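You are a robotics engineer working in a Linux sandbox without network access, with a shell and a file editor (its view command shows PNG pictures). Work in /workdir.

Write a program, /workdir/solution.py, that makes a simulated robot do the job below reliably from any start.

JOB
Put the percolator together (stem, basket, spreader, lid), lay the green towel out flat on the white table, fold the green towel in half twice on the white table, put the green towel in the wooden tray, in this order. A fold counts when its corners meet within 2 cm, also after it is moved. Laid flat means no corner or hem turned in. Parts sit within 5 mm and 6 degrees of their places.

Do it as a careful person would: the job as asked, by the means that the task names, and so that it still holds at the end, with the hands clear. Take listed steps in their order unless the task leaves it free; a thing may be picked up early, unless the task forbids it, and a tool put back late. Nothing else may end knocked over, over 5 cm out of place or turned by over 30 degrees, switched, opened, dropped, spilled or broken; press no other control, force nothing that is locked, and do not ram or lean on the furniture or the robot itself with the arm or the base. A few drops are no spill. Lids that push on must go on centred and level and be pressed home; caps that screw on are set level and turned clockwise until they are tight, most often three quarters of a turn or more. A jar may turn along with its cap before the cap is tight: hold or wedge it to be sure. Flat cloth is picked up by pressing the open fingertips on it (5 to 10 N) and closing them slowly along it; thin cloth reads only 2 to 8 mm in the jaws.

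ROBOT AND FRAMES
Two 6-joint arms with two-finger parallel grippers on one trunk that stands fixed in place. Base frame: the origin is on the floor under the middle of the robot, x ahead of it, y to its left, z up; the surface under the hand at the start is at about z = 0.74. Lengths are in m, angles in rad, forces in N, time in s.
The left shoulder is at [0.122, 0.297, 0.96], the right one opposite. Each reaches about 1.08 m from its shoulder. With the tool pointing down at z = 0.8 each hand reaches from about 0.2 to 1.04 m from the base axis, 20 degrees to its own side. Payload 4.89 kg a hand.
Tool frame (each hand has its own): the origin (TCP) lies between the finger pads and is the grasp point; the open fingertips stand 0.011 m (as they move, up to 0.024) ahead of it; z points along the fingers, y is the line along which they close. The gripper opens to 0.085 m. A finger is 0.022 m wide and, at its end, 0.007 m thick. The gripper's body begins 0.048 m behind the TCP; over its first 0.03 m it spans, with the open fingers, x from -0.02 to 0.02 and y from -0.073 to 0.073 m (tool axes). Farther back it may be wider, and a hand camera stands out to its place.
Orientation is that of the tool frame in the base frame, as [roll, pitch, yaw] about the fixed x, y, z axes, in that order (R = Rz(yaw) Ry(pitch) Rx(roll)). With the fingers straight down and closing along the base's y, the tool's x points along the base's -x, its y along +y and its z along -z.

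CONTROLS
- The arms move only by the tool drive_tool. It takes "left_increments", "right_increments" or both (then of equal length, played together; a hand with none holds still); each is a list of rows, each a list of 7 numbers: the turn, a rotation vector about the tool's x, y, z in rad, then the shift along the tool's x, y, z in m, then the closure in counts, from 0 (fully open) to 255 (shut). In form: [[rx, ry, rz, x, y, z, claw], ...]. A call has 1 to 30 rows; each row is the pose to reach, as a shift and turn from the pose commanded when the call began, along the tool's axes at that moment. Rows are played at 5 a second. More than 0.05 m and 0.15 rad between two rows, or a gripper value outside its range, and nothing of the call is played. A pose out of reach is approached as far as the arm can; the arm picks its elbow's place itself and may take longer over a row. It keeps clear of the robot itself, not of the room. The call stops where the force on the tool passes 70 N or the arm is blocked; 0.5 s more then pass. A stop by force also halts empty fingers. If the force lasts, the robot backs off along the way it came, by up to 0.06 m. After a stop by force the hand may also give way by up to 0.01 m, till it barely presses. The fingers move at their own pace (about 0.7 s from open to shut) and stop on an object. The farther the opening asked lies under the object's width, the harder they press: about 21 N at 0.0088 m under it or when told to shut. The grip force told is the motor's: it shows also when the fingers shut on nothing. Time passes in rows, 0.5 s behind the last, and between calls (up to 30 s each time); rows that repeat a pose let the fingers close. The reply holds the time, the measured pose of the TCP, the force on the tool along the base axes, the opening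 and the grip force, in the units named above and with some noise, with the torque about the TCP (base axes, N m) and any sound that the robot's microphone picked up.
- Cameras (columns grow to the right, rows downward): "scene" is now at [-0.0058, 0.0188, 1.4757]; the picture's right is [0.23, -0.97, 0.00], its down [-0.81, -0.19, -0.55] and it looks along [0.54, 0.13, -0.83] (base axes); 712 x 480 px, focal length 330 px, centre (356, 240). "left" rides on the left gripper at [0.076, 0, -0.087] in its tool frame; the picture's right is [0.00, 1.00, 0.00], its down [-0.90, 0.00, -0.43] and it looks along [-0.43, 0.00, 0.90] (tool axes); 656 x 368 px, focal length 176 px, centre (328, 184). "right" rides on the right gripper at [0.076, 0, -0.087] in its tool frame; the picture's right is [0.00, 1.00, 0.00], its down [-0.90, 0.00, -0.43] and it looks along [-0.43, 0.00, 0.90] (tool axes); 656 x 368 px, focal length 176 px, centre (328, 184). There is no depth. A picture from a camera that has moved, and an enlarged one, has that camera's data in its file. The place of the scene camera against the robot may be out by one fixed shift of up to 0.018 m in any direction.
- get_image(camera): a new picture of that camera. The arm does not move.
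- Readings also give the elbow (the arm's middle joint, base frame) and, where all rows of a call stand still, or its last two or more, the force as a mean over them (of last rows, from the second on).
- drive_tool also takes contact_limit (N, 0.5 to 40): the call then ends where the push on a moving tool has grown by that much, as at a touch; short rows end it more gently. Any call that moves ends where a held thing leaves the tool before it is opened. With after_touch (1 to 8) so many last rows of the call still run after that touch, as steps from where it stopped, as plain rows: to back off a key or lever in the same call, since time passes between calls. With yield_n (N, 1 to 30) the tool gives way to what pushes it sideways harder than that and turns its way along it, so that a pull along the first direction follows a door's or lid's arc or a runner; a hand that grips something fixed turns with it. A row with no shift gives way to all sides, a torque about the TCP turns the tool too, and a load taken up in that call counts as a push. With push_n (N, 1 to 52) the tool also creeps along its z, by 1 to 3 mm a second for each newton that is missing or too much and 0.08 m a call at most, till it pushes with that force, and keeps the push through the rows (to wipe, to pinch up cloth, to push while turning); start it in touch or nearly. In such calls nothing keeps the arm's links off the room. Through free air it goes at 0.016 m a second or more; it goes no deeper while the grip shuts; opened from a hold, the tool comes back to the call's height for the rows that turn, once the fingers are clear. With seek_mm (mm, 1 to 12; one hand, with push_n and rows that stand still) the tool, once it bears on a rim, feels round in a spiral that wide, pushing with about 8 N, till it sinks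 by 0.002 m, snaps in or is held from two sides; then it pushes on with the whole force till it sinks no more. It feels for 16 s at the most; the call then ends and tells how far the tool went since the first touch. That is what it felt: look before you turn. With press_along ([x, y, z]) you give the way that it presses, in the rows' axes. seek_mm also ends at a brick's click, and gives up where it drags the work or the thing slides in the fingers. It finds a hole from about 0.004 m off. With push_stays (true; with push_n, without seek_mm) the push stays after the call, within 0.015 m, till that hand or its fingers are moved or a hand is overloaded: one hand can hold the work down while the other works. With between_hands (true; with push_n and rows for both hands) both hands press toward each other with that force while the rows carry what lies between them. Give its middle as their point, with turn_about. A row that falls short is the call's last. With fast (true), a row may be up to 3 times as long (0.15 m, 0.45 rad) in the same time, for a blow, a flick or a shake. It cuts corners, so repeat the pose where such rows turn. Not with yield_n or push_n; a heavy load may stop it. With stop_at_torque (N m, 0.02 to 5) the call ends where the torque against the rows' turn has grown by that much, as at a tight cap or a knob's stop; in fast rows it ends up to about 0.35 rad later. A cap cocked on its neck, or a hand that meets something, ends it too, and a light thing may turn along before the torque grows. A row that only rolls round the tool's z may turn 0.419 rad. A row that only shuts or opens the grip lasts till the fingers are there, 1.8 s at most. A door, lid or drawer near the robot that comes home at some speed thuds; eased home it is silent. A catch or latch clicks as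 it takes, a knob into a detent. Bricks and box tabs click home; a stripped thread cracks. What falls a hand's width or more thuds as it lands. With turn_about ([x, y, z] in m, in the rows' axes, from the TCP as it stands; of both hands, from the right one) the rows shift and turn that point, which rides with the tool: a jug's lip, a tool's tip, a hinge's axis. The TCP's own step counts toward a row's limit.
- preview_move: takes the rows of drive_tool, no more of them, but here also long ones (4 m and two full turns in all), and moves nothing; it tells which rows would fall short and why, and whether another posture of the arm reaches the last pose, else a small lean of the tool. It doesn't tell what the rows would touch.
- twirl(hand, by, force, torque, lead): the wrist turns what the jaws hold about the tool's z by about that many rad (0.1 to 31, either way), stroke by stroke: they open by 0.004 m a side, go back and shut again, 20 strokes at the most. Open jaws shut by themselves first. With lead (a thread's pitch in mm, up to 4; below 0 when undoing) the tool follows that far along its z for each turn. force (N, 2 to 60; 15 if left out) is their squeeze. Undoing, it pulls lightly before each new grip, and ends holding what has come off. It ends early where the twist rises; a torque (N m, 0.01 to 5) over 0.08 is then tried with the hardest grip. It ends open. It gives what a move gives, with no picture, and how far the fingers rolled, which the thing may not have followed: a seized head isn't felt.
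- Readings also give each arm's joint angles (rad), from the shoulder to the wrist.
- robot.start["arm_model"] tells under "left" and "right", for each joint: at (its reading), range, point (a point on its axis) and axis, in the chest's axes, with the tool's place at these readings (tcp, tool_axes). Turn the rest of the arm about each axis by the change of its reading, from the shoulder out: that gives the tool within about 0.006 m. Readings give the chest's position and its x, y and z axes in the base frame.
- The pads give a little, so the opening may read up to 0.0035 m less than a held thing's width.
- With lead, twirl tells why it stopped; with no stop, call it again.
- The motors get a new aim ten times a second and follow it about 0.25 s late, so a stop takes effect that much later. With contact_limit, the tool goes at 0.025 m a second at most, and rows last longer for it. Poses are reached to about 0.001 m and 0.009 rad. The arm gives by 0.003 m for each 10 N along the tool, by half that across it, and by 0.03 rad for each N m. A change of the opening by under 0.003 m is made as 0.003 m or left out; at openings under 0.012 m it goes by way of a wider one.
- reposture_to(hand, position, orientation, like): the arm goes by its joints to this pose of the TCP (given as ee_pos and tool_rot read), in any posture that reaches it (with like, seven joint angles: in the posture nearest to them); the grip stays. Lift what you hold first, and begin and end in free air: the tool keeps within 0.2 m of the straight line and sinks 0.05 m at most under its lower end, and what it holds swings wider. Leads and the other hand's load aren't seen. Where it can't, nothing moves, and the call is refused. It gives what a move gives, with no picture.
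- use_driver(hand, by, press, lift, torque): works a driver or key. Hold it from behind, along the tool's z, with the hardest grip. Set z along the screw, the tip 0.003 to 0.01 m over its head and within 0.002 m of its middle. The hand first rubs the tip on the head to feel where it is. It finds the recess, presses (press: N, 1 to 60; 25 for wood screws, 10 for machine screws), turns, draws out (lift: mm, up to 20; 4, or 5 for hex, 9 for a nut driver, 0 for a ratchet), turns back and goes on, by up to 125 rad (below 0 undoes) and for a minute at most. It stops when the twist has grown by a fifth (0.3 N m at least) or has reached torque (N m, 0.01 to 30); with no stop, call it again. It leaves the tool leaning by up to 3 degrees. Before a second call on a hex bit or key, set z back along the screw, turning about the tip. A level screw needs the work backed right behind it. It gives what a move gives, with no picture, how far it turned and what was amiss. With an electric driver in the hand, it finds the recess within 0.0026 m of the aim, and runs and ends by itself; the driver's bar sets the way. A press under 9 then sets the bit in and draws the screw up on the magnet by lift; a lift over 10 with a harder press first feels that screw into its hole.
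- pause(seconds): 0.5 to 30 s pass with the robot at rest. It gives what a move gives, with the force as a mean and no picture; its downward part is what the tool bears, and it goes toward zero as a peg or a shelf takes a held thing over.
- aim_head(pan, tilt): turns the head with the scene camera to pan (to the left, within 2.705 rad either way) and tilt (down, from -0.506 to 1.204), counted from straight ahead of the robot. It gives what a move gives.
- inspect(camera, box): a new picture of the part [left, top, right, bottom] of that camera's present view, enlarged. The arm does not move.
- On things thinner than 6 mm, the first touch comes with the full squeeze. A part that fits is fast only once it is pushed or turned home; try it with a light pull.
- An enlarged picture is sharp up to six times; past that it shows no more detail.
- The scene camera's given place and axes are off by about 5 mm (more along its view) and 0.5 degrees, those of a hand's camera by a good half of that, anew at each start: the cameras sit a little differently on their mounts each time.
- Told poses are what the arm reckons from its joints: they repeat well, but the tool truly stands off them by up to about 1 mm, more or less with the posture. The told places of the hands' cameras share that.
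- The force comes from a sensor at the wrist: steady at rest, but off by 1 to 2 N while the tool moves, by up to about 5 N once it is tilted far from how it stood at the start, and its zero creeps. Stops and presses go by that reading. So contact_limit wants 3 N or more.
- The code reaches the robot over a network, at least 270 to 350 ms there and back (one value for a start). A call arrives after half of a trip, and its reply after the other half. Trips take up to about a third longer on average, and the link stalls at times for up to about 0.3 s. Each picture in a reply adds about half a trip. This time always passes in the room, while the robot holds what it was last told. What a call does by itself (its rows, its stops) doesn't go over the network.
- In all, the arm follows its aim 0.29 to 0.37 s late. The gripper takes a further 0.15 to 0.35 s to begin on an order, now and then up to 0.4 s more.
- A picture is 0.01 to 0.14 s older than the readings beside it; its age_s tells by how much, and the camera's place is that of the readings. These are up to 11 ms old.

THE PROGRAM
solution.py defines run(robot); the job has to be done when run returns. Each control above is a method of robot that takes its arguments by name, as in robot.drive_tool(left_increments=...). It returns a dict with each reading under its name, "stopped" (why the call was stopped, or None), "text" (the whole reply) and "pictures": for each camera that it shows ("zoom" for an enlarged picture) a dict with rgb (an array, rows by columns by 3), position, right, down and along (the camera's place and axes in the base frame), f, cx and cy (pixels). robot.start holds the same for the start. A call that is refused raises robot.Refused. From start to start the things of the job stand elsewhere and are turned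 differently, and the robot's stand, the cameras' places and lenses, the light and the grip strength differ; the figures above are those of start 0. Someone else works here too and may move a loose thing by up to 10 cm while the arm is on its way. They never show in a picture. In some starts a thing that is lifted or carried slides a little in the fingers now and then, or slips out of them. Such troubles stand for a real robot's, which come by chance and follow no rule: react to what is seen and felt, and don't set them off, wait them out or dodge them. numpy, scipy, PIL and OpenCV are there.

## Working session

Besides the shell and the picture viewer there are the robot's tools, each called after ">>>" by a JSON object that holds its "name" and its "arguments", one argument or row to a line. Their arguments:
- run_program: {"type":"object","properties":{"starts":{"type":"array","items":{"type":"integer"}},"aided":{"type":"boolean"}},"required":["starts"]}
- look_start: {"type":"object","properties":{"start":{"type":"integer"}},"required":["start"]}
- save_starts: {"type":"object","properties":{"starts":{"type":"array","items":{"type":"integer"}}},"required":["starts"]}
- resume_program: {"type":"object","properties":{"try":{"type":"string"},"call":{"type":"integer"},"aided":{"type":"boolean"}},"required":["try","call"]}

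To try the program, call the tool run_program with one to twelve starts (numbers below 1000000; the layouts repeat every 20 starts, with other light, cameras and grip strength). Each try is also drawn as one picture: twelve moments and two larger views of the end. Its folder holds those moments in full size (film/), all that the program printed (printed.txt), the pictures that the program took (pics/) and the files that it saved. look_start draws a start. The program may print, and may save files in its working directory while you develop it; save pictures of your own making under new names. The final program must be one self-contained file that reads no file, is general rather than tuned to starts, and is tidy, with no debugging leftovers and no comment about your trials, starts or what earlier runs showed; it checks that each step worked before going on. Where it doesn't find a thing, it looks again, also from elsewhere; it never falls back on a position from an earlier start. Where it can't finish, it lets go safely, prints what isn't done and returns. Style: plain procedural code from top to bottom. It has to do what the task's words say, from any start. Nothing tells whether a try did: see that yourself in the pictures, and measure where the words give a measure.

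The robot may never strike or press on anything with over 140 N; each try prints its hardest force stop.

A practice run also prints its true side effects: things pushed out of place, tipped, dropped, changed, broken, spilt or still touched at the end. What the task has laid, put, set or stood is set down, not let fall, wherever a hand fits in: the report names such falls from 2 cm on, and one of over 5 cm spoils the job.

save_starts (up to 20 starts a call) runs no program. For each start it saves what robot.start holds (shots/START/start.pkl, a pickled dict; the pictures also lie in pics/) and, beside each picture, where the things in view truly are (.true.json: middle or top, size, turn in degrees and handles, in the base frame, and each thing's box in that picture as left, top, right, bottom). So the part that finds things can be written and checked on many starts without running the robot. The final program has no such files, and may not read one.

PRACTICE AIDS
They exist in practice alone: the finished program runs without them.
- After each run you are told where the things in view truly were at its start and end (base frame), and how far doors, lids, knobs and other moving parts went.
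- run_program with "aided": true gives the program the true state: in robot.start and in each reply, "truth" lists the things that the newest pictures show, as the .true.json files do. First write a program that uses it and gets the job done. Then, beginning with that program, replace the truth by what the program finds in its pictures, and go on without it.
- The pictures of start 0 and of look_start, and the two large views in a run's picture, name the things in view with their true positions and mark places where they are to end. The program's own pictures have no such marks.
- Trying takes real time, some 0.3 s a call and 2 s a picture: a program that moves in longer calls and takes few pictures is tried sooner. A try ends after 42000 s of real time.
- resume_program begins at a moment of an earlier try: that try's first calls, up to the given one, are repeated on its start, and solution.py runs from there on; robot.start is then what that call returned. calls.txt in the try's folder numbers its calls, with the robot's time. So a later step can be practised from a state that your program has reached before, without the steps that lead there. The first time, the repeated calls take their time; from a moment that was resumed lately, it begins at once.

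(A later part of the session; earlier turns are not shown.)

```bash
cd /workdir && cat src/a_motion.py; cat dev/replay.py; cat dev/debug.py; cat dev/build.py
```

```text
"""Puts the percolator together, lays the green towel flat, folds it twice and puts it in the tray.

A hand's pose is [x, y, z, yaw, lean x, lean y]: at yaw 0 the jaws close along y and the camera stands
on the robot's side; the lean is the way and the angle that the fingertips swing from straight down.
"""
import math
import re

import cv2
import numpy as np
from scipy.optimize import least_squares
from scipy.signal import fftconvolve
from scipy.spatial.distance import cdist
from scipy.spatial.transform import Rotation as Rot

HANDS = ('left', 'right')
SIDE = {'left': 1, 'right': -1}
TABLE = 0.74
FLIP = np.diag([-1.0, 1.0, -1.0])
UP = np.array([0.0, 0.0, 1.0])
QUARTER = math.pi / 2
CORNERS = np.array([[-1, -1], [1, -1], [1, 1], [-1, 1]])

S = {}  # the robot, its last readings, the poses last asked for, and what has been found


class Unfinished(Exception):
    """A step could not be done."""


# ---------------------------------------------------------------- geometry

def unit(v):
    return np.asarray(v, float) / max(np.linalg.norm(v), 1e-9)


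def wrap(a):
    return (a + np.pi) % (2 * np.pi) - np.pi


def heading(a):
    return np.array([math.cos(a), math.sin(a)])


def bearing(v):
    return math.atan2(v[1], v[0])


def perp(v):
    return np.array([-v[1], v[0]])


def apart(a, b):
    return float(np.linalg.norm(np.asarray(a) - b))


def pose(xy, z, yaw=0.0, lean=(0.0, 0.0)):
    return np.array([xy[0], xy[1], z, yaw, lean[0], lean[1]], float)


def axes(q):
    return cv2.Rodrigues(np.array([q[5], -q[4], 0]))[0] @ cv2.Rodrigues(q[3] * UP)[0] @ FLIP


def pose_of(position, R, near_yaw):
    sideways = np.hypot(R[0, 2], R[1, 2])
    lean = R[:2, 2] * math.atan2(sideways, -R[2, 2]) / max(sideways, 1e-9)
    level = Rot.from_rotvec([-lean[1], lean[0], 0]).as_matrix() @ R @ FLIP
    return np.array([*position, near_yaw + wrap(bearing(level[:, 0]) - near_yaw), *lean])


def shifted(q, d):
    return q + np.pad(np.asarray(d, float), (0, 6 - len(d)))


def at_height(q, z):
    return shifted(q, [0, 0, z - q[2]])


def inset(box, xy):
    """How far points lie inside a rectangle; below zero outside it."""
    u = heading(box['turn'])
    d = np.asarray(xy) - box['at']
    return np.minimum(box['size'][0] / 2 - np.abs(d @ u), box['size'][1] / 2 - np.abs(d @ perp(u)))


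# ---------------------------------------------------------------- the arms' bodies

def arm_points(hand, q):
    """The arm's base, the forearm's end, the wrist's two bends, and the bearing of the arm's plane."""
    base = np.array([0.06, 0.42 * SIDE[hand], 0.96])
    z = axes(q)[:, 2]
    wrist = q[:3] - 0.242 * z
    d = wrist - base
    swing = bearing(d) + SIDE[hand] * math.asin(min(1, 0.1333 / np.hypot(d[0], d[1])))
    n = np.append(perp(heading(swing)), 0)
    bend = wrist - 0.0997 * unit(np.cross(z, n))
    return base, bend + SIDE[hand] * 0.1333 * n, bend, wrist, swing


def body(hand, q):
    """The arm at this pose as a set of balls: their centres and radii."""
    base, end, bend, wrist, swing = arm_points(hand, q)
    n, d, far = np.append(perp(heading(swing)), 0), unit(end - base), apart(end, base)
    along = (far ** 2 + 0.425 ** 2 - 0.392 ** 2) / (2 * far)
    up = np.cross(d, n)
    elbow = base + along * d + math.sqrt(max(0.425 ** 2 - along ** 2, 0)) * up * np.sign(up[2])
    inner, p, (x, y, z) = -SIDE[hand] * n, q[:3], axes(q).T
    links = [(base + 0.138 * inner, elbow + 0.138 * inner, 0.062), (elbow + 0.138 * inner, elbow, 0.062),
             (elbow, end, 0.045), (end - 0.02 * inner, bend, 0.045), (bend, wrist, 0.045),
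             (wrist - 0.02 * z, p - 0.09 * z, 0.045), (p - 0.06 * z - 0.045 * y, p - 0.06 * z + 0.045 * y, 0.028),
             (p - 0.04 * z, p + 0.01 * z, 0.016), (p - 0.11 * z, p - 0.09 * z + 0.08 * x, 0.02)]
    t = np.linspace(0, 1, 12)[:, None]
    return np.concatenate([a + t * (b - a) for a, b, _ in links]), np.repeat([r for _, _, r in links], len(t))


def room(hand, q):
    """The least of the arm's margins at this pose: to the walls, the table, the tray, the finished percolator, the chest, its own base and its joints' ends."""
    base, end, bend, wrist, swing = arm_points(hand, q)
    centres, radii = body(hand, q)
    u = heading(S['table']['turn'])
    along_edges = (centres[:, :2] - S['table']['at']) @ np.array([u, perp(u)]).T
    walls = (S['table']['size'] / 2 + 0.005 - along_edges - radii[:, None]).min()
    near = apart(wrist[:2], base[:2]) - np.interp(q[2], [0.8, 0.95], [0.275, 0.225])
    pot = off_pot(centres, radii, 0.07, 0.165) if S.get('assembled') else 1.0
    table = min(bend[2], wrist[2]) - TABLE - 0.08
    tray = (np.hypot(np.minimum(inset(S['tray'], centres[:, :2]), 0), np.maximum(centres[:, 2] - TRAY_RIM, 0)) - radii)[radii >= 0.02].min()
    chest = (np.hypot(np.maximum(centres[24:, 0] - 0.15, 0), np.maximum(np.abs(centres[24:, 1]) - 0.17, 0)) - radii[24:]).min()
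    roll = q[3] - swing + wrap(bearing((bend - wrist) @ axes(q)) - q[3] + swing)
    return min(walls, table, tray, pot, chest, near, 0.82 - apart(end, base), 0.2 * (3.05 - abs(roll)))


def off_pot(centres, radii, radius, height):
    beside, over = np.linalg.norm(centres[:, :2] - S['pot'][:2], axis=1) - radius, centres[:, 2] - S['pot'][2] - height
    return (np.hypot(np.maximum(over, 0), np.maximum(beside, 0)) - radii).min()


def margin(poses):
    """The least room of the hands given, and of their arms to each other; crossed arms need more."""
    left, right = [poses.get(h, S['asked'][h]) for h in HANDS]
    (a, ra), (b, rb) = body('left', left), body('right', right)
    gap = (cdist(a, b) - ra[:, None] - rb).min() - np.interp(right[1] - left[1], [0.05, 0.15], [0.008, 0.04])
    return min(gap, *(room(h, q) for h, q in poses.items()))


def room_beside(hand, q):
    return margin({hand: q})


def within_reach(hand, q, free=room):
    """The nearest pose at the same height that leaves the arm room."""
    for r in np.arange(0, 0.4, 0.015):
        q_best = max((shifted(q, r * heading(a)) for a in np.arange(8 if r else 1) * np.pi / 4), key=lambda p: free(hand, p))
        if free(hand, q_best) >= 0.02:
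            break
    return q_best


# ---------------------------------------------------------------- moving

def measured(hand):
    r = S['last']
    R = Rot.from_euler('xyz', r[hand + '_tool_rot']).as_matrix()
    return pose_of(r[hand + '_ee_pos'], R, -SIDE[hand] * r[hand + '_joint angles'][0])


def here(hand):
    return S['asked'][hand].copy()


def opening(hand):
    return S['last'][hand + '_gripper_width']


def fingertips(width):
    """How far the fingertips stand ahead of the TCP at this opening."""
    return math.sqrt(0.0572 ** 2 - (width / 2 - 0.005) ** 2) - 0.0327


def rows_for(q0, path):
    R0 = axes(q0)
    return [[*map(float, Rot.from_matrix(R0.T @ axes(q)).as_rotvec()), *map(float, R0.T @ (q[:3] - q0[:3])),
             float(np.clip(255 * (1 - width / 0.0853), 0, 255))] for q, width in path]


def play(paths, again=3, **options):
    """Plays a list of (pose, opening) for each hand given. True if they all arrived."""
    n = max(len(path) for path in paths.values())
    paths = {h: path + path[-1:] * (n - len(path)) for h, path in paths.items()}
    for i in range(0, n, 30):
        part = {h: path[i:i + 30] for h, path in paths.items()}
        S['last'] = S['robot'].drive_tool(**{h + '_increments': rows_for(here(h), part[h]) for h in part}, **options)
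        arrived = not S['last']['stopped']
        for h in part:
            q, S['width'][h] = part[h][-1][0].copy(), part[h][-1][1]
            m = measured(h)
            off, turned = apart(m[:3], q[:3]), np.abs(m[3:] - q[3:]).max()
            arrived = arrived and (off < 0.02 or 'push_n' in options) and turned < 0.06
            if S['last']['stopped'] or 'push_n' in options or off > 0.002:
                q[:3] = m[:3]
            if turned > 0.02:
                q[3:] = m[3:]
            S['asked'][h] = q
        if not arrived:
            dbg('  stopped:', (S['last']['stopped'] or 'short ' + ' '.join(l for l in S['last']['text'].split('\n') if not l.startswith(('left_', 'right_', 'clock', 'chest', 'head', 'left joints', 'right joints'))))[:150], *[(apart(measured(h)[:3], part[h][-1][0][:3]), np.abs(measured(h) - part[h][-1][0])[3:].max(), S['last'][h + '_force']) for h in part])
            lost = re.search(r'row (\d+) \((left|right) hand\).* left the tool', S['last']['stopped'] or '')
            if lost and again and S.get('assembled') and has_cloth(lost[2]):  # cloth has only settled in the jaws
                return play({h: path[i + int(lost[1]) - 1:] for h, path in paths.items()}, again - 1, **options)
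            return False
    return True


def move(goals, width=None, step=0.045, turn=0.13, hold=0, **options):
    """Moves each hand given through its pose or poses, all hands in step. True if they arrived."""
    goals = {h: np.atleast_2d(g) for h, g in goals.items()}
    now, paths = {h: here(h) for h in goals}, {h: [] for h in goals}
    for k in range(max(len(g) for g in goals.values())):
        way = {h: g[min(k, len(g) - 1)] - now[h] for h, g in goals.items()}
        n = max(1, *(math.ceil(max(np.linalg.norm(d[:3]) / step, np.linalg.norm(d[3:]) / turn) - 1e-6) for d in way.values()))
        for h in goals:
            paths[h] += [(now[h] + way[h] * j / n, S['width'][h] if width is None else width) for j in range(1, n + 1)]
            now[h] = now[h] + way[h]
    return play({h: path + path[-1:] * hold for h, path in paths.items()}, **options)


def travel(hand, q, over, **options):
    """Goes to a pose by way of this height at least."""
    q0 = here(hand)
    return move({hand: [at_height(q0, max(q0[2], over)), at_height(q, max(q[2], over)), q]}, **options)


def set_jaws(hand, width):
    move({hand: here(hand)}, width=width, hold=1)


def parking(hand):
    return within_reach(hand, pose((0.42, 0.45 * SIDE[hand]), 1.05, -SIDE[hand] * QUARTER / 2))


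def park(hand):
    travel(hand, parking(hand), 1.0, width=0.085)


def begin(robot):
    S.update(robot=robot, last=robot.start, lens={}, mount={h: np.zeros(6) for h in HANDS})
    S['asked'] = {h: measured(h) for h in HANDS}
    S['width'] = {h: opening(h) for h in HANDS}
    for h in HANDS:
        pic, q = robot.start['pictures'][h], measured(h)
        R = axes(q)
        S['lens'][h] = dict(pic, position=R.T @ (pic['position'] - q[:3]), **{k: R.T @ pic[k] for k in ('right', 'down', 'along')})


"""replay.py RUN_START size [first last]: top views of all paired looks of an unaided try -> tmp/a.png"""
import sys, glob, json, pickle, os
src = ''.join(open(f).read() for f in sorted(glob.glob('/workdir/src/[a-z]_*.py')))
exec(src); exec(open('/workdir/dev/debug.py').read().split('class _Spy')[0])
def dbg(*a): print(' '.join(_fmt(x) for x in a))
def load(f):
    j = json.load(open(f[:-3] + 'json'))
    return {**{k: np.array(v) if isinstance(v, list) else v for k, v in j.items()}, 'rgb': cv2.imread(f)[..., ::-1].copy()}
def open_try(name):
    r, s = name.split('_'); d = '/workdir/runs/%s_start%s' % (r, s)
    same = [x for x in sorted(glob.glob('/workdir/runs/09[5-9]_start*')) if int(x.split('start')[1]) % 20 == int(s) % 20 and os.path.exists(x + '/shot045.pkl')]
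    S.update(pickle.load(open(same[-1] + '/shot045.pkl', 'rb'))['S']); S['n'] = 0; S['assembled'] = True
    return {int(os.path.basename(f).split('_')[0]): f for f in glob.glob(d + '/pics/*zoom.png')}, {int(l.split()[0]): float(l.split()[1]) for l in open(d + '/calls.txt')}
if __name__ == '__main__':
    P, T = open_try(sys.argv[1]); size = float(sys.argv[2]); lo, hi = map(int, sys.argv[3:5]) if sys.argv[3:] else (100, 9999)
    px, cols, ims = int(os.environ.get('PX', 320)), int(os.environ.get('COLS', 5)), []
    for k in sorted(P):
        if k + 1 in P and lo <= k <= hi:
            pics = [load(P[k]), load(P[k + 1])]; cloth = dye_map(pics)
            if len(cloth['points']) < 500: continue
            print('LOOK', k, T[k], 'spread %.2f' % cloth['spread'])
            if cloth['spread'] > 0.55 and find_near_hem(cloth) and cloth['spread'] > 0.88: fit_sheet(cloth)
            mid = (cloth['points'].min(0) + cloth['points'].max(0)) / 2
            if cloth['spread'] < 0.52:
                _, sides, ang = cv2.minAreaRect(cloth['points'].astype(np.float32)); find_pack(cloth, math.radians(ang) + QUARTER * (sides[0] > sides[1]))
            v = [plan_view(p, mid, (size, size), size / px, TABLE + 0.002) for p in pics]
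            w = [np.where(s, np.linalg.norm(xy - p['position'][:2], axis=2), 9) for (_, s, xy), p in zip(v, pics)]
            im = np.where((w[0] < w[1])[..., None], v[0][0], v[1][0])[::-1, ::-1]
            im = np.ascontiguousarray(np.clip(im * 200 / np.percentile(im, 90), 0, 255).astype(np.uint8))
            cv2.putText(im, '%d @%d %.2f,%.2f' % (k, T[k], *mid), (3, 14), 0, 0.45, (255, 0, 0), 1); ims.append(im)
    ims += [0 * ims[0]] * (-len(ims) % cols)
    cv2.imwrite('/workdir/tmp/a.png', np.vstack([np.hstack(ims[i:i + cols]) for i in range(0, len(ims), cols)])[..., ::-1])

import pickle, time, traceback
np.set_printoptions(precision=4, suppress=True, linewidth=200, legacy='1.25')
_T0 = time.time()
LIMIT = 7000
NAMES = {'pot': 'percolator pot', 'stem': 'pump stem', 'basket': 'coffee basket', 'spreader': 'spreader disc', 'lid': 'percolator lid'}
def _fmt(a):
    if isinstance(a, (float, np.floating)): return '%.3f' % a
    if isinstance(a, (tuple, list)): return '(' + ' '.join(_fmt(x) for x in a) + ')'
    return str(a)
def dbg(*a):
    with open('log.txt', 'a') as f:
        f.write('%3d %4.0f/%d ' % (S.get('calls', 0), S['last'].get('clock', 0), time.time() - _T0) + ' '.join(_fmt(x) for x in a) + '\n')
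def truth():
    return S.get('truth', {})
def dbg_picture(pic):
    S['n'] = S.get('n', 0) + 1
    pickle.dump({'pic': pic, 'truth': truth(), 'asked': dict(S['asked']), 'call': S.get('calls', 0), 'S': {k: S[k] for k in ('table', 'board', 'tray', 'mount', 'pot') if k in S}}, open('shot%03d.pkl' % S['n'], 'wb'))
def dbg_part(tag, name, place, share):
    t = truth().get(NAMES[name])
    e = ''
    if t:
        e = 'err %s tilt %.1f/%d' % (np.round(1000 * (point_on(place, PARTS[name]['top'] / 2) - t['centre'] + ([0.0105, 0, 0] if name == 'pot' else 0)), 1), math.degrees(math.atan(np.hypot(*place[3:5]))), t['tilt'])
    dbg(tag, name, '#%d' % S['n'], place[:5], share, e)
def dbg_furniture():
    S.setdefault('furn', {}).update({k: v for k, v in truth().items() if k in FURN.values()})
    dbg('furniture', *[(k, S[k]['score'], S[k]['at'], S[k]['turn'], 'err', np.round(1000 * (S[k]['at'] - S['furn'][n].get('top', S['furn'][n].get('centre'))[:2])) if n in S['furn'] else '?') for k, n in FURN.items()])
def dbg_scene(tag):
    if not S.get('peek', True): return
    r = S['robot'].inspect(camera='scene', box=[200, 40, 620, 323])
    S['k'] = S.get('k', 0) + 1
    cv2.imwrite('peek%02d_%s.png' % (S['k'], tag), r['pictures']['zoom']['rgb'][..., ::-1])
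    dbg_towel('    peek%02d %s' % (S['k'], tag))
def dbg_towel(tag):
    t = truth().get('green towel')
    if t:
        C = np.array(t['own_corners'])
        dbg(tag, str(np.round(C * 1000).astype(int).tolist()).replace(' ', ''), 'open', t['lies_open'], 'top', t['top_z'], 'd01,02,03,12,13,23', [int(1000 * apart(C[i], C[j])) for i in range(4) for j in range(i + 1, 4)])
def dbg_corners(cloth, corners):
    t = truth().get('green towel')
    C = np.array(t['own_corners'])[:, :2] if t else np.zeros((1, 2))
    dbg('  corners #%d' % S['n'], *['%.2f c%d:%d' % (c['score'], np.linalg.norm(C - c['at'], axis=1).argmin(), 1000 * np.linalg.norm(C - c['at'], axis=1).min()) for c in corners[:6]])
    dbg_towel('    truth')
def dbg_sheet(rim, tips, hems, short):
    t = truth().get('green towel')
    C = np.array(t['own_corners']) if t else np.zeros((4, 3))
    d = np.linalg.norm(rim[:, :1] - C[None, :, :2], axis=2)
    dbg('  sheet', ' '.join('c%d:%2d z%2d b%.2f h%.2f s%2d |' % (d[i].argmin(), 1000 * d[i].min(), 1000 * C[d[i].argmin(), 2] - 740, tips[i, 0], hems[i].max(), 1000 * short[i]) for i in range(4)), t and t['lies_open'], t and t['top_z'])
def dbg_pack(corners, lengths, spread):
    dbg('  pack #%d' % S['n'], np.round(lengths.T.ravel() * 1000), 'fill', spread * LONG * SHORT / np.prod(lengths.mean(0)))
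    dbg_towel('    truth')
def dbg_snap(hand, tag):
    snap(hand, tip(hand), 0.09, tag)
def dbg_pinched(hands):
    dbg('  pinched', *[(h, here(h)[:4], '%.4f' % opening(h), '%.0f' % S['last'][h + '_grip_force']) for h in hands])
    if S.get('more'):
        picture('left', tip('left'), 0.05); dbg_towel('   ')
def dbg_fetch():
    if time.time() - _T0 < 4200:
        fetch_from_tray(); look_at_towel(S['middle']); dbg_towel('FETCHED'); look_at_tray()
FURN = {'table': 'white table', 'board': 'draining board', 'tray': 'linen tray'}
class _Spy:
    def __init__(self, robot):
        self._r = robot; self.start = robot.start; self.Refused = robot.Refused
    def __getattr__(self, k):
        f = getattr(self._r, k)
        def g(**kw):
            if time.time() - _T0 > LIMIT: raise TimeoutError('real time')
            r = f(**kw)
            S['calls'] = S.get('calls', 0) + 1
            t = r.get('truth')
            if t and r.get('pictures'):
                S['truth'] = {o['name']: o for o in (t['things'] if isinstance(t, dict) else t)}
            return r
        return g
def _safe(f):
    def g(*a, **k):
        try: return f(*a, **k)
        except Exception: dbg('DBG FAILED', traceback.format_exc()[-200:])
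    return g
for _k in [k for k in globals() if k.startswith('dbg_')]: globals()[_k] = _safe(globals()[_k])
_run = run
def run(robot):
    try:
        _run(_Spy(robot))
    except Exception:
        dbg(" | ".join(traceback.format_exc().strip().split("\n")[-4:]))
        print(traceback.format_exc()[-150:])
    dbg('real time %.0f' % (time.time() - _T0))
def restore(robot):
    S.update(robot=robot, lens={}, mount={h: np.zeros(6) for h in HANDS})
    S['last'] = robot.pause(seconds=0.5)
    S['asked'] = {h: measured(h) for h in HANDS}
    S['width'] = {h: opening(h) if opening(h) > 0.012 else 0.0 for h in HANDS}
    for h in HANDS:
        pic, q = robot.get_image(camera=h)['pictures'][h], measured(h)
        R = axes(q)
        S['lens'][h] = dict(pic, position=R.T @ (pic['position'] - q[:3]), **{k: R.T @ pic[k] for k in ('right', 'down', 'along')})
    S.update(S0); S['assembled'] = True
    find_work_place()
def true_corners():
    return np.array(truth()['green towel']['own_corners'])
def snap(hand, at, radius, tag):
    p = picture(hand, np.asarray(at, float), radius)
    S['k'] = S.get('k', 0) + 1
    cv2.imwrite('peek%02d_%s.png' % (S['k'], tag), p['rgb'][..., ::-1])
    dbg_towel('    peek%02d %s' % (S['k'], tag))
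"""build.py dev|final [run file] [shot file for S0]"""
import sys, glob, re, pickle
import numpy as np
files = sorted(glob.glob('/workdir/src/[a-y]_*.py')) + [sys.argv[2] if len(sys.argv) > 2 else '/workdir/src/z_run.py']
s = ''.join(open(f).read() for f in files)
if sys.argv[1] == 'dev':
    s += open('/workdir/dev/debug.py').read()
    if len(sys.argv) > 3:
        np.set_printoptions(legacy='1.25')
        s += '\nfrom numpy import array\nS0 = ' + repr(pickle.load(open(sys.argv[3], 'rb'))['S']) + '\n'
else:
    s = ''.join(l for l in s.splitlines(True) if not re.match(r'\s*dbg(_\w+)?\(', l))
compile(s, 'solution.py', 'exec')
open('/workdir/solution.py', 'w').write(s)
print(len(s.splitlines()), 'lines')
import dis, builtins, types
_g={}; _c=compile(open('/workdir/solution.py').read(),'solution.py','exec'); exec(_c,_g)
_used=set()
def _walk(c):
    for i in dis.get_instructions(c):
        if i.opname in('LOAD_GLOBAL','LOAD_NAME'):
            _used.add(i.argval)
            if i.argval not in _g and not hasattr(builtins,i.argval): print('UNDEFINED',i.argval,'in',c.co_name)
    for k in c.co_consts:
        if isinstance(k,types.CodeType): _walk(k)
_walk(_c); print('unused:',[k for k in _g if k not in _used and not k.startswith(('_','dbg')) and k not in('run','restore','true_corners')])
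```

```bash
cd /workdir && sed -i 's/T\[k\]/T.get(k,0)/g' dev/replay.py && rm -f tmp/a.png && COLS=5 PX=320 python3 dev/replay.py 103_211 0.5 | tail -40; cat src/b_seeing.py | sed -n 1,120p
```

```text
LOOK 145 322.4 spread 0.29
  pack #0 [210. 231. 180. 188.] fill 0.990
LOOK 196 479.6 spread 0.79
  near hem 0.816 [ 0.4993 -0.1306] [0.5004 0.1554]
LOOK 248 630.3 spread 0.86
  near hem 0.944 [ 0.5059 -0.1083] [0.515  0.1882]
LOOK 288 748.9 spread 0.95
  near hem 0.926 [ 0.5003 -0.1509] [0.4901 0.1472]
  sheet c0:520 z-740 b0.07 h0.10 s10 | c0:956 z-740 b0.06 h0.03 s 6 | c0:958 z-740 b0.01 h0.02 s 1 | c0:509 z-740 b0.04 h0.11 s 9 | None None
LOOK 305 803.0 spread 0.96
  near hem 0.926 [ 0.5005 -0.151 ] [0.4902 0.1473]
  sheet c0:520 z-740 b0.08 h0.11 s 8 | c0:959 z-740 b0.03 h0.02 s 4 | c0:962 z-740 b0.00 h0.02 s 0 | c0:509 z-740 b0.07 h0.13 s 8 | None None
LOOK 330 860.9 spread 0.52
  pack #0 [288. 290. 267. 252.] fill 0.957
LOOK 336 875.1 spread 0.48
  pack #0 [298. 298. 226. 226.] fill 0.983
LOOK 345 900.3 spread 0.48
  pack #0 [296. 300. 228. 224.] fill 0.986
LOOK 354 925.6 spread 0.48
  pack #0 [304. 298. 226. 225.] fill 0.987
LOOK 380 0 spread 0.26
  pack #0 [220. 225. 175. 157.] fill 0.977
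LOOK 388 0 spread 0.23
  pack #0 [232. 230. 150. 147.] fill 0.944
LOOK 394 0 spread 0.24
  pack #0 [233. 230. 150. 147.] fill 0.950
LOOK 408 0 spread 0.23
  pack #0 [230. 234. 147. 147.] fill 0.948
# ---------------------------------------------------------------- pictures

def project(pic, points):
    d = np.asarray(points, float) - pic['position']
    depth = np.maximum(d @ pic['along'], 0.01)
    return np.stack([pic['cx'] + pic['f'] * (d @ pic['right']) / depth, pic['cy'] + pic['f'] * (d @ pic['down']) / depth], -1)


def remounted(pic, mount):
    """The picture with its camera shifted and turned by a correction given in the camera's own axes."""
    A = np.array([pic['right'], pic['down'], pic['along']]).T
    right, down, along = (A @ Rot.from_rotvec(mount[3:]).as_matrix()).T
    return dict(pic, position=pic['position'] + A @ mount[:3], right=right, down=down, along=along)


def picture(hand, centre=None, radius=0.0):
    """A picture from a hand's camera: whole, or enlarged to what lies within radius of a point."""
    if centre is None:
        pic = S['robot'].get_image(camera=hand)['pictures'][hand]
    else:
        q, lens = measured(hand), S['lens'][hand]
        R, size = axes(q), np.array(lens['rgb'].shape[1::-1], float)
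        camera = dict(lens, position=q[:3] + R @ lens['position'], **{k: R @ lens[k] for k in ('right', 'down', 'along')})
        uv = project(camera, [centre + radius * np.append(heading(a), 0) for a in np.arange(12) * np.pi / 6])
        low, high = np.clip([uv.min(0), uv.max(0)], 0, size)
        half = size / 2 * np.clip(((high - low) / size).max(), 1 / 5, 0.99)
        middle = np.clip((low + high) / 2, half, size - half)
        pic = S['robot'].inspect(camera=hand, box=[int(v) for v in (*(middle - half), *(middle + half))])['pictures']['zoom']
    pic = remounted(dict(pic, position=np.asarray(pic['position'])), S['mount'][hand])
    dbg_picture(pic)
    return pic


def camera_over(hand, xy, z, yaw, free=room):
    """The pose that puts the hand's camera over a point, or as near to that as the arm has room for."""
    return within_reach(hand, pose(np.asarray(xy) + 0.076 * heading(yaw), z, yaw), free)


def sample(image, uv):
    uv = np.asarray(uv - 0.5, np.float32)
    return cv2.remap(image, uv[..., 0], uv[..., 1], cv2.INTER_LINEAR)


def open_view(pic, uv):
    """Which of these points lie in the picture and clear of the hand's own open fingers."""
    h, w = pic['rgb'].shape[:2]
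    side, down = np.abs(uv[..., 0] - pic['cx']) / pic['f'], (uv[..., 1] - pic['cy']) / pic['f']
    hand = (down > 0.1) & (side < 0.55 + 1.25 * (down - 0.1)) & ((side > 0.27) | (down > 0.53))
    return (uv[..., 0] > 1) & (uv[..., 0] < w - 1) & (uv[..., 1] > 1) & (uv[..., 1] < h - 1) & ~hand


def plan_view(pic, middle, size, cell, z, turn=0.0):
    """A picture laid onto a level plane, rows along heading(turn): its colours, what of it is seen, and each cell's place."""
    a, b = [(np.arange(n) - (n - 1) / 2) * cell for n in np.round(np.array(size) / cell).astype(int)]
    xy = middle + a[:, None, None] * heading(turn) + b[None, :, None] * perp(heading(turn))
    uv = np.clip(project(pic, np.dstack([xy, np.full(xy.shape[:2], z)])), -9, 9999)
    blur = max(0.4, 0.4 * pic['f'] * cell / (pic['position'][2] - z))
    return sample(cv2.GaussianBlur(pic['rgb'].astype(np.float32), (0, 0), blur), uv), open_view(pic, uv), xy


def mosaic(pics, middle, size, cell, z):
    """Maps of a level plane, mostly from the camera that looks most straight down: 'edges' (complex numbers that
    turn twice as fast as the edge does), 'tint' (greener than red, beside the table) and 'holes' (dark spots)."""
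    maps, total = {'edges': 0, 'tint': 0, 'holes': 0}, 0.02
    for pic in pics:
        rgb, seen, xy = plan_view(pic, middle, size, cell, z)
        if not seen.any():
            continue
        tone = np.log(rgb + 40)
        slope = (cv2.Sobel(tone, cv2.CV_32F, 0, 1) + 1j * cv2.Sobel(tone, cv2.CV_32F, 1, 0)) / 8
        slant = np.linalg.norm(xy - pic['position'][:2], axis=2) / (pic['position'][2] - z)
        weight = cv2.erode(seen.astype(np.uint8), np.ones((5, 5))) / (1 + slant ** 2) ** 3
        hue, grey = tone[..., 1] - tone[..., 0], cv2.blur(tone.mean(2), (3, 3))
        maps['edges'] += weight * (slope * slope).sum(2) / ((np.abs(slope) ** 2).sum(2) + 0.02 ** 2)
        maps['tint'] += weight * (hue - np.median(hue[seen]))
        maps['holes'] += weight * (cv2.morphologyEx(grey, cv2.MORPH_CLOSE, np.ones((7, 7))) - grey)
        total += weight
    return {'xy': xy, 'cell': cell, **{k: m / total for k, m in maps.items()}}


# ---------------------------------------------------------------- finding shapes by their edges
# A shape is its edges' points and tangents in its own frame. Its place is
# [x, y, z of its base, slope of its axis toward x, toward y, turn about the axis].

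def circles(*rings):
    """The shape made of level circles, each given as (radius, height)."""
    points, tangents = [], []
    for radius, height in rings:
        a = np.linspace(0, 2 * np.pi, int(16 + 1600 * radius), endpoint=False)
        points.append(np.stack([radius * np.cos(a), radius * np.sin(a), height + 0 * a], 1))
        tangents.append(np.stack([-np.sin(a), np.cos(a), 0 * a], 1))
    return np.concatenate(points), np.concatenate(tangents)


def rectangle(size):
    """The shape made of a level rectangle's sides, without their ends."""
    t, (x, y) = np.linspace(-0.45, 0.45, 60)[:, None], np.eye(3)[:2]
    sides = [(s * a * (a[:2] @ size) / 2 + t * b * (b[:2] @ size), b + 0 * t) for a, b in ((x, y), (y, x)) for s in (1, -1)]
    return tuple(np.concatenate(part) for part in zip(*sides))


def axes_at(place):
    z = unit([place[3], place[4], 1.0])
    x = unit(np.cross([0, 1, 0], z))
    return np.array([x, np.cross(z, x), z]).T @ Rot.from_euler('z', place[5]).as_matrix()


def shape_scores(maps, shape, turn=0.0):
    """For every cell of a mosaic, how well the shape centred there lies on the edges."""
    points, tangents = [(part[:, :2] @ [1, 1j]) * np.exp(1j * turn) for part in shape]
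    cells = np.round(np.array([points.real, points.imag]) / maps['cell']).astype(int)
    n = np.abs(cells).max(1) + 3
    kernel = np.zeros(2 * n + 1, complex)
    np.add.at(kernel, tuple(cells + n[:, None]), -tangents.conj() ** 2 / len(points))
    kernel = cv2.GaussianBlur(kernel.real, (0, 0), 0.7) + 1j * cv2.GaussianBlur(kernel.imag, (0, 0), 0.7)
    return fftconvolve(maps['edges'], kernel[::-1, ::-1], 'same').real


def find_rectangle(maps, size, turns, filled=None):
    """The best place and turn for a rectangle of this size, by its edges and by what fills it."""
```

View /workdir/tmp/a.png

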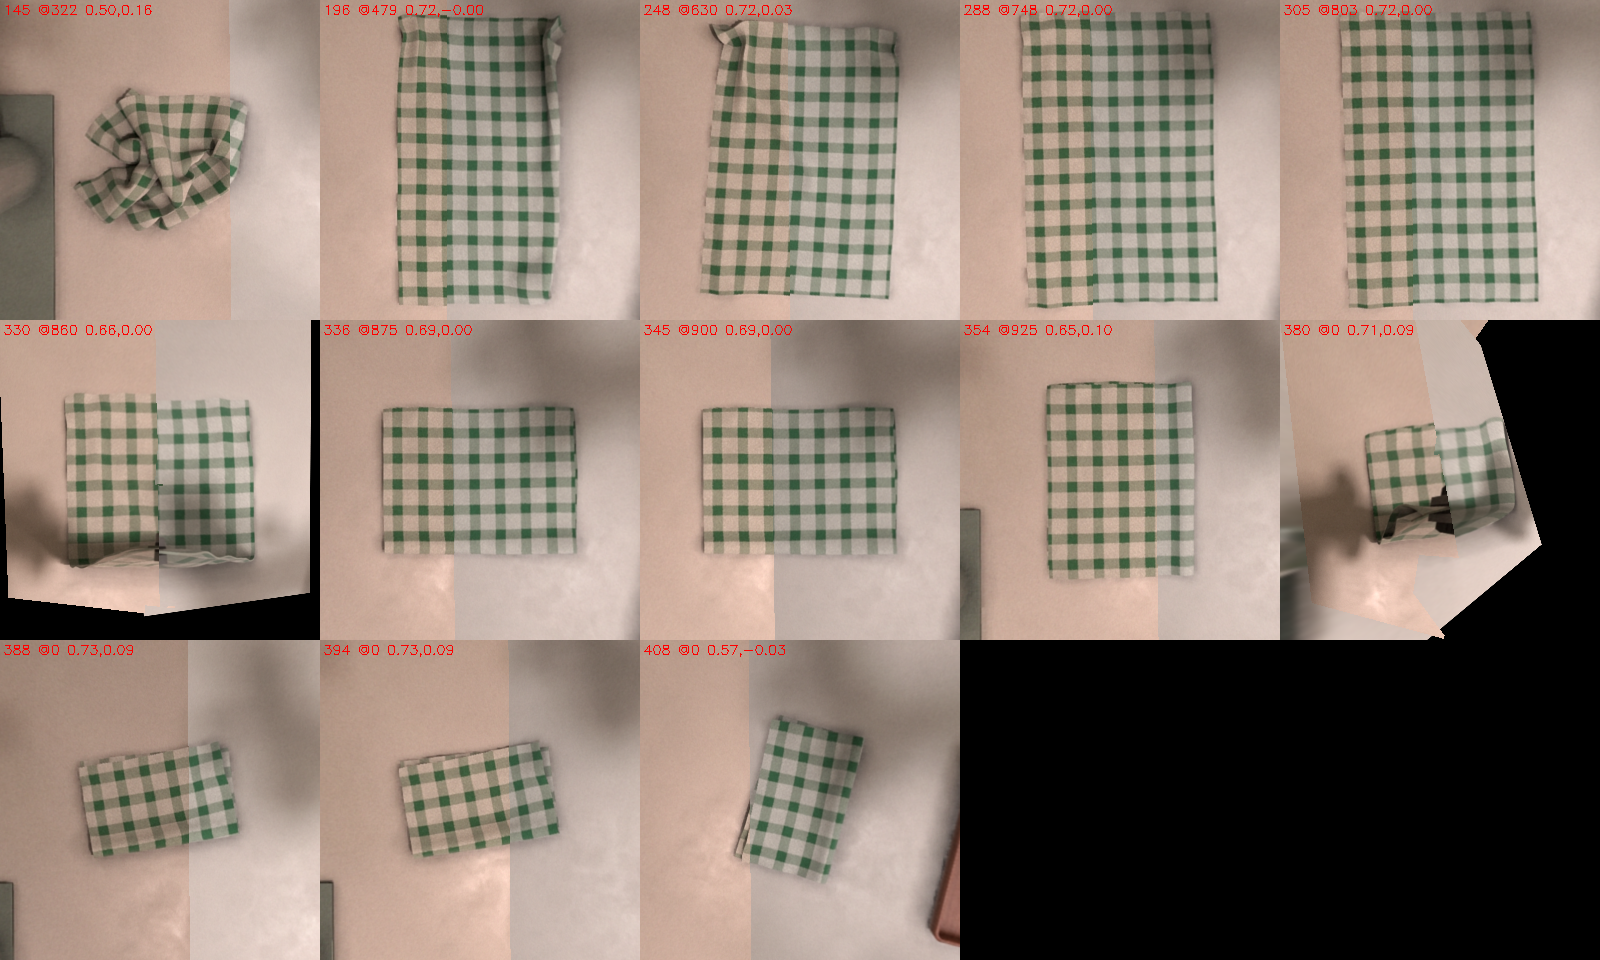

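```bash
cd /workdir && rm -f tmp/a.png && COLS=4 PX=400 python3 dev/replay.py 103_216 0.36 280 999 | tail -40; ls runs/103_start216/ runs/103_start216/pics | tail -30; python3 dev/errs.py 098 099
```

```text
LOOK 286 723.0 spread 0.47
  pack #0 [291. 295. 224. 226.] fill 0.977
LOOK 294 745.0 spread 0.47
  pack #0 [289. 295. 224. 228.] fill 0.979
LOOK 304 773.1 spread 0.46
  pack #0 [290. 302. 222. 218.] fill 0.974
LOOK 330 837.7 spread 0.24
  pack #0 [219. 222. 159. 175.] fill 0.899
LOOK 338 0 spread 0.23
  pack #0 [225. 223. 145. 150.] fill 0.948
LOOK 345 0 spread 0.23
  pack #0 [224. 222. 146. 150.] fill 0.955
LOOK 360 0 spread 0.24
  pack #0 [233. 231. 146. 151.] fill 0.941
304_zoom.json
304_zoom.png
305_zoom.json
305_zoom.png
308_zoom.json
308_zoom.png
324_zoom.json
324_zoom.png
330_zoom.json
330_zoom.png
331_zoom.json
331_zoom.png
338_zoom.json
338_zoom.png
339_zoom.json
339_zoom.png
345_zoom.json
345_zoom.png
346_zoom.json
346_zoom.png
349_zoom.json
349_zoom.png
360_zoom.json
360_zoom.png
361_zoom.json
361_zoom.png
363_zoom.json
363_zoom.png
381_zoom.json
381_zoom.png
098_start162 3210 half R  -1   2 L  -4   1 | NR,NL,FL along  -1  -2   3 across   2   5   2 z [1. 3. 8.] max 8 ['-0.0046', '0.0171', '0.0193']
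098_start163 3210 half R   8   0 L   4  -2 | NR,NL,FL along   8  10   8 across   0   1   0 z [ 2.  3. 10.] max 12 ['-0.008', '-0.0031', '0.0083']
098_start164 3210 half R  -2   3 L  -1  -4 | NR,NL,FL along  -1  -4  -1 across   4   6   3 z [2. 3. 9.] max 9 ['-0.0077', '0.0109', '0.0264']
098_start166 3210 half R   4   5 L  -1  -5 | NR,NL,FL along   4   5   4 across   5   6   5 z [2. 4. 6.] max 8 ['-0.0036', '0.019', '0.0206']
098_start167 3210 half R   4   2 L   1  -2 | NR,NL,FL along   3   6   5 across   1   1  -1 z [1. 3. 4.] max 6 ['-0.0057', '0.0001', '0.0109']
098_start168 0123 half R  -1  -3 L   1   3 | NR,NL,FL along   0  -1   3 across  -3   5  -1 z [2. 3. 7.] max 8 ['-0.003', '0.0129', '0.0224']
098_start168 3210 half R   2  -4 L  -1  -2 | NR,NL,FL along   1   6   9 across  -4  -4  -9 z [2. 2. 9.] max 15 ['-0.006', '-0.0032', '0.0103']
098_start168 1032 half R   4   4 L   2   1 | NR,NL,FL along   4   7   7 across   2   4   0 z [2. 3. 5.] max 8 ['-0.0027', '0.0122', '0.0168']
098_start169 3210 half R   1  -2 L  -7  -2 | NR,NL,FL along   1   0   4 across  -1   1  -3 z [ 2.  2. 11.] max 11 ['-0.0053', '-0.0024', '0.0204']
098_start171 3210 half R   9  -5 L   1   3 | NR,NL,FL along   8   9   9 across  -3   1  -5 z [1. 4. 8.] max 13 ['-0.0057', '0.0091', '0.018']
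098_start172 0123 half R  -1  -3 L   0   7 | NR,NL,FL along   0  -2   5 across  -3  13   2 z [2. 0. 3.] max 16 ['-0.0023', '0.0116', '0.021']
098_start173 3210 half R   8  -4 L  -4   4 | NR,NL,FL along   9  -1  10 across  -4   6  -8 z [2. 9. 8.] max 17 ['-0.0125', '0.0063', '0.0158']
098_start176 3210 half R   5   2 L   2  -2 | NR,NL,FL along   5   7   7 across   2   5   2 z [2. 6. 7.] max 10 ['-0.0057', '0.0017', '0.0157']
099_start180 3210 half R  -1   1 L  -9   5 | NR,NL,FL along   0  -2   1 across   1   5  -2 z [2. 2. 5.] max 7 ['-0.0086', '0.013', '0.0164']
099_start181 3210 half R  -1   5 L   3  -5 | NR,NL,FL along  -1   1   0 across   5   5   4 z [0. 3. 6.] max 7 ['-0.0019', '0.0241', '0.0252']
099_start185 3210 half R   2   2 L   1  -2 | NR,NL,FL along   2   4   7 across   2   4   0 z [2. 3. 7.] max 9 ['0.0027', '0.0027', '0.0138']
099_start188 0123 half R  -4   1 L  -3   3 | NR,NL,FL along  -4   0   5 across   2   2  -8 z [1. 2. 5.] max 14 ['-0.0027', '0.0051', '0.0143']
099_start190 3210 half R  -1   6 L   4  -6 | NR,NL,FL along  -2   1   3 across   7  10   9 z [0. 3. 7.] max 11 ['0.0019', '0.0166', '0.021']
099_start192 3210 half R   3   9 L  -2  -4 | NR,NL,FL along   3  -1   3 across   8   7   7 z [ 2.  9. 11.] max 13 ['-0.0033', '0.0159', '0.0238']
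099_start193 3210 half R  10  -5 L   3   0 | NR,NL,FL along  10  18  18 across  -3  -4  -7 z [2. 4. 6.] max 20 ['-0.002', '-0.0054', '0.0074']
099_start194 0123 half R   0  -3 L   5  -1 | NR,NL,FL along  -1  -2   3 across  -2  11   4 z [ 2.  0. 10.] max 13 ['0.0002', '0.016', '0.0224']
099_start195 3210 half R  10  -6 L   2   1 | NR,NL,FL along  11  13  13 across  -3   1  -7 z [0. 1. 6.] max 15 ['-0.0064', '-0.0001', '0.0169']
099_start197 3210 half R   3   0 L  -3   3 | NR,NL,FL along   3   0   3 across   0   6  -3 z [ 2.  3. 12.] max 13 ['-0.0086', '0.0115', '0.0162']
099_start198 1032 half R  -1   2 L -12  -6 | NR,NL,FL along   1  -9   9 across   2 -10  -6 z [4. 7. 5.] max 18 ['-0.0008', '0.0014', '0.0198']
099_start199 1032 half R   2   1 L  -5   3 | NR,NL,FL along   1  -2   8 across  -1   0  -8 z [ 9. 14. 13.] max 16 ['-0.0021', '0.0078', '0.0259']
[ 2.4  0.4 -1.  -0.4  2.5  2.4  5.8  0.7  3.5 -1.1] [3.9 3.8 4.2 3.5 4.1 5.7 4.1 3.4 4.9 5. ]
```

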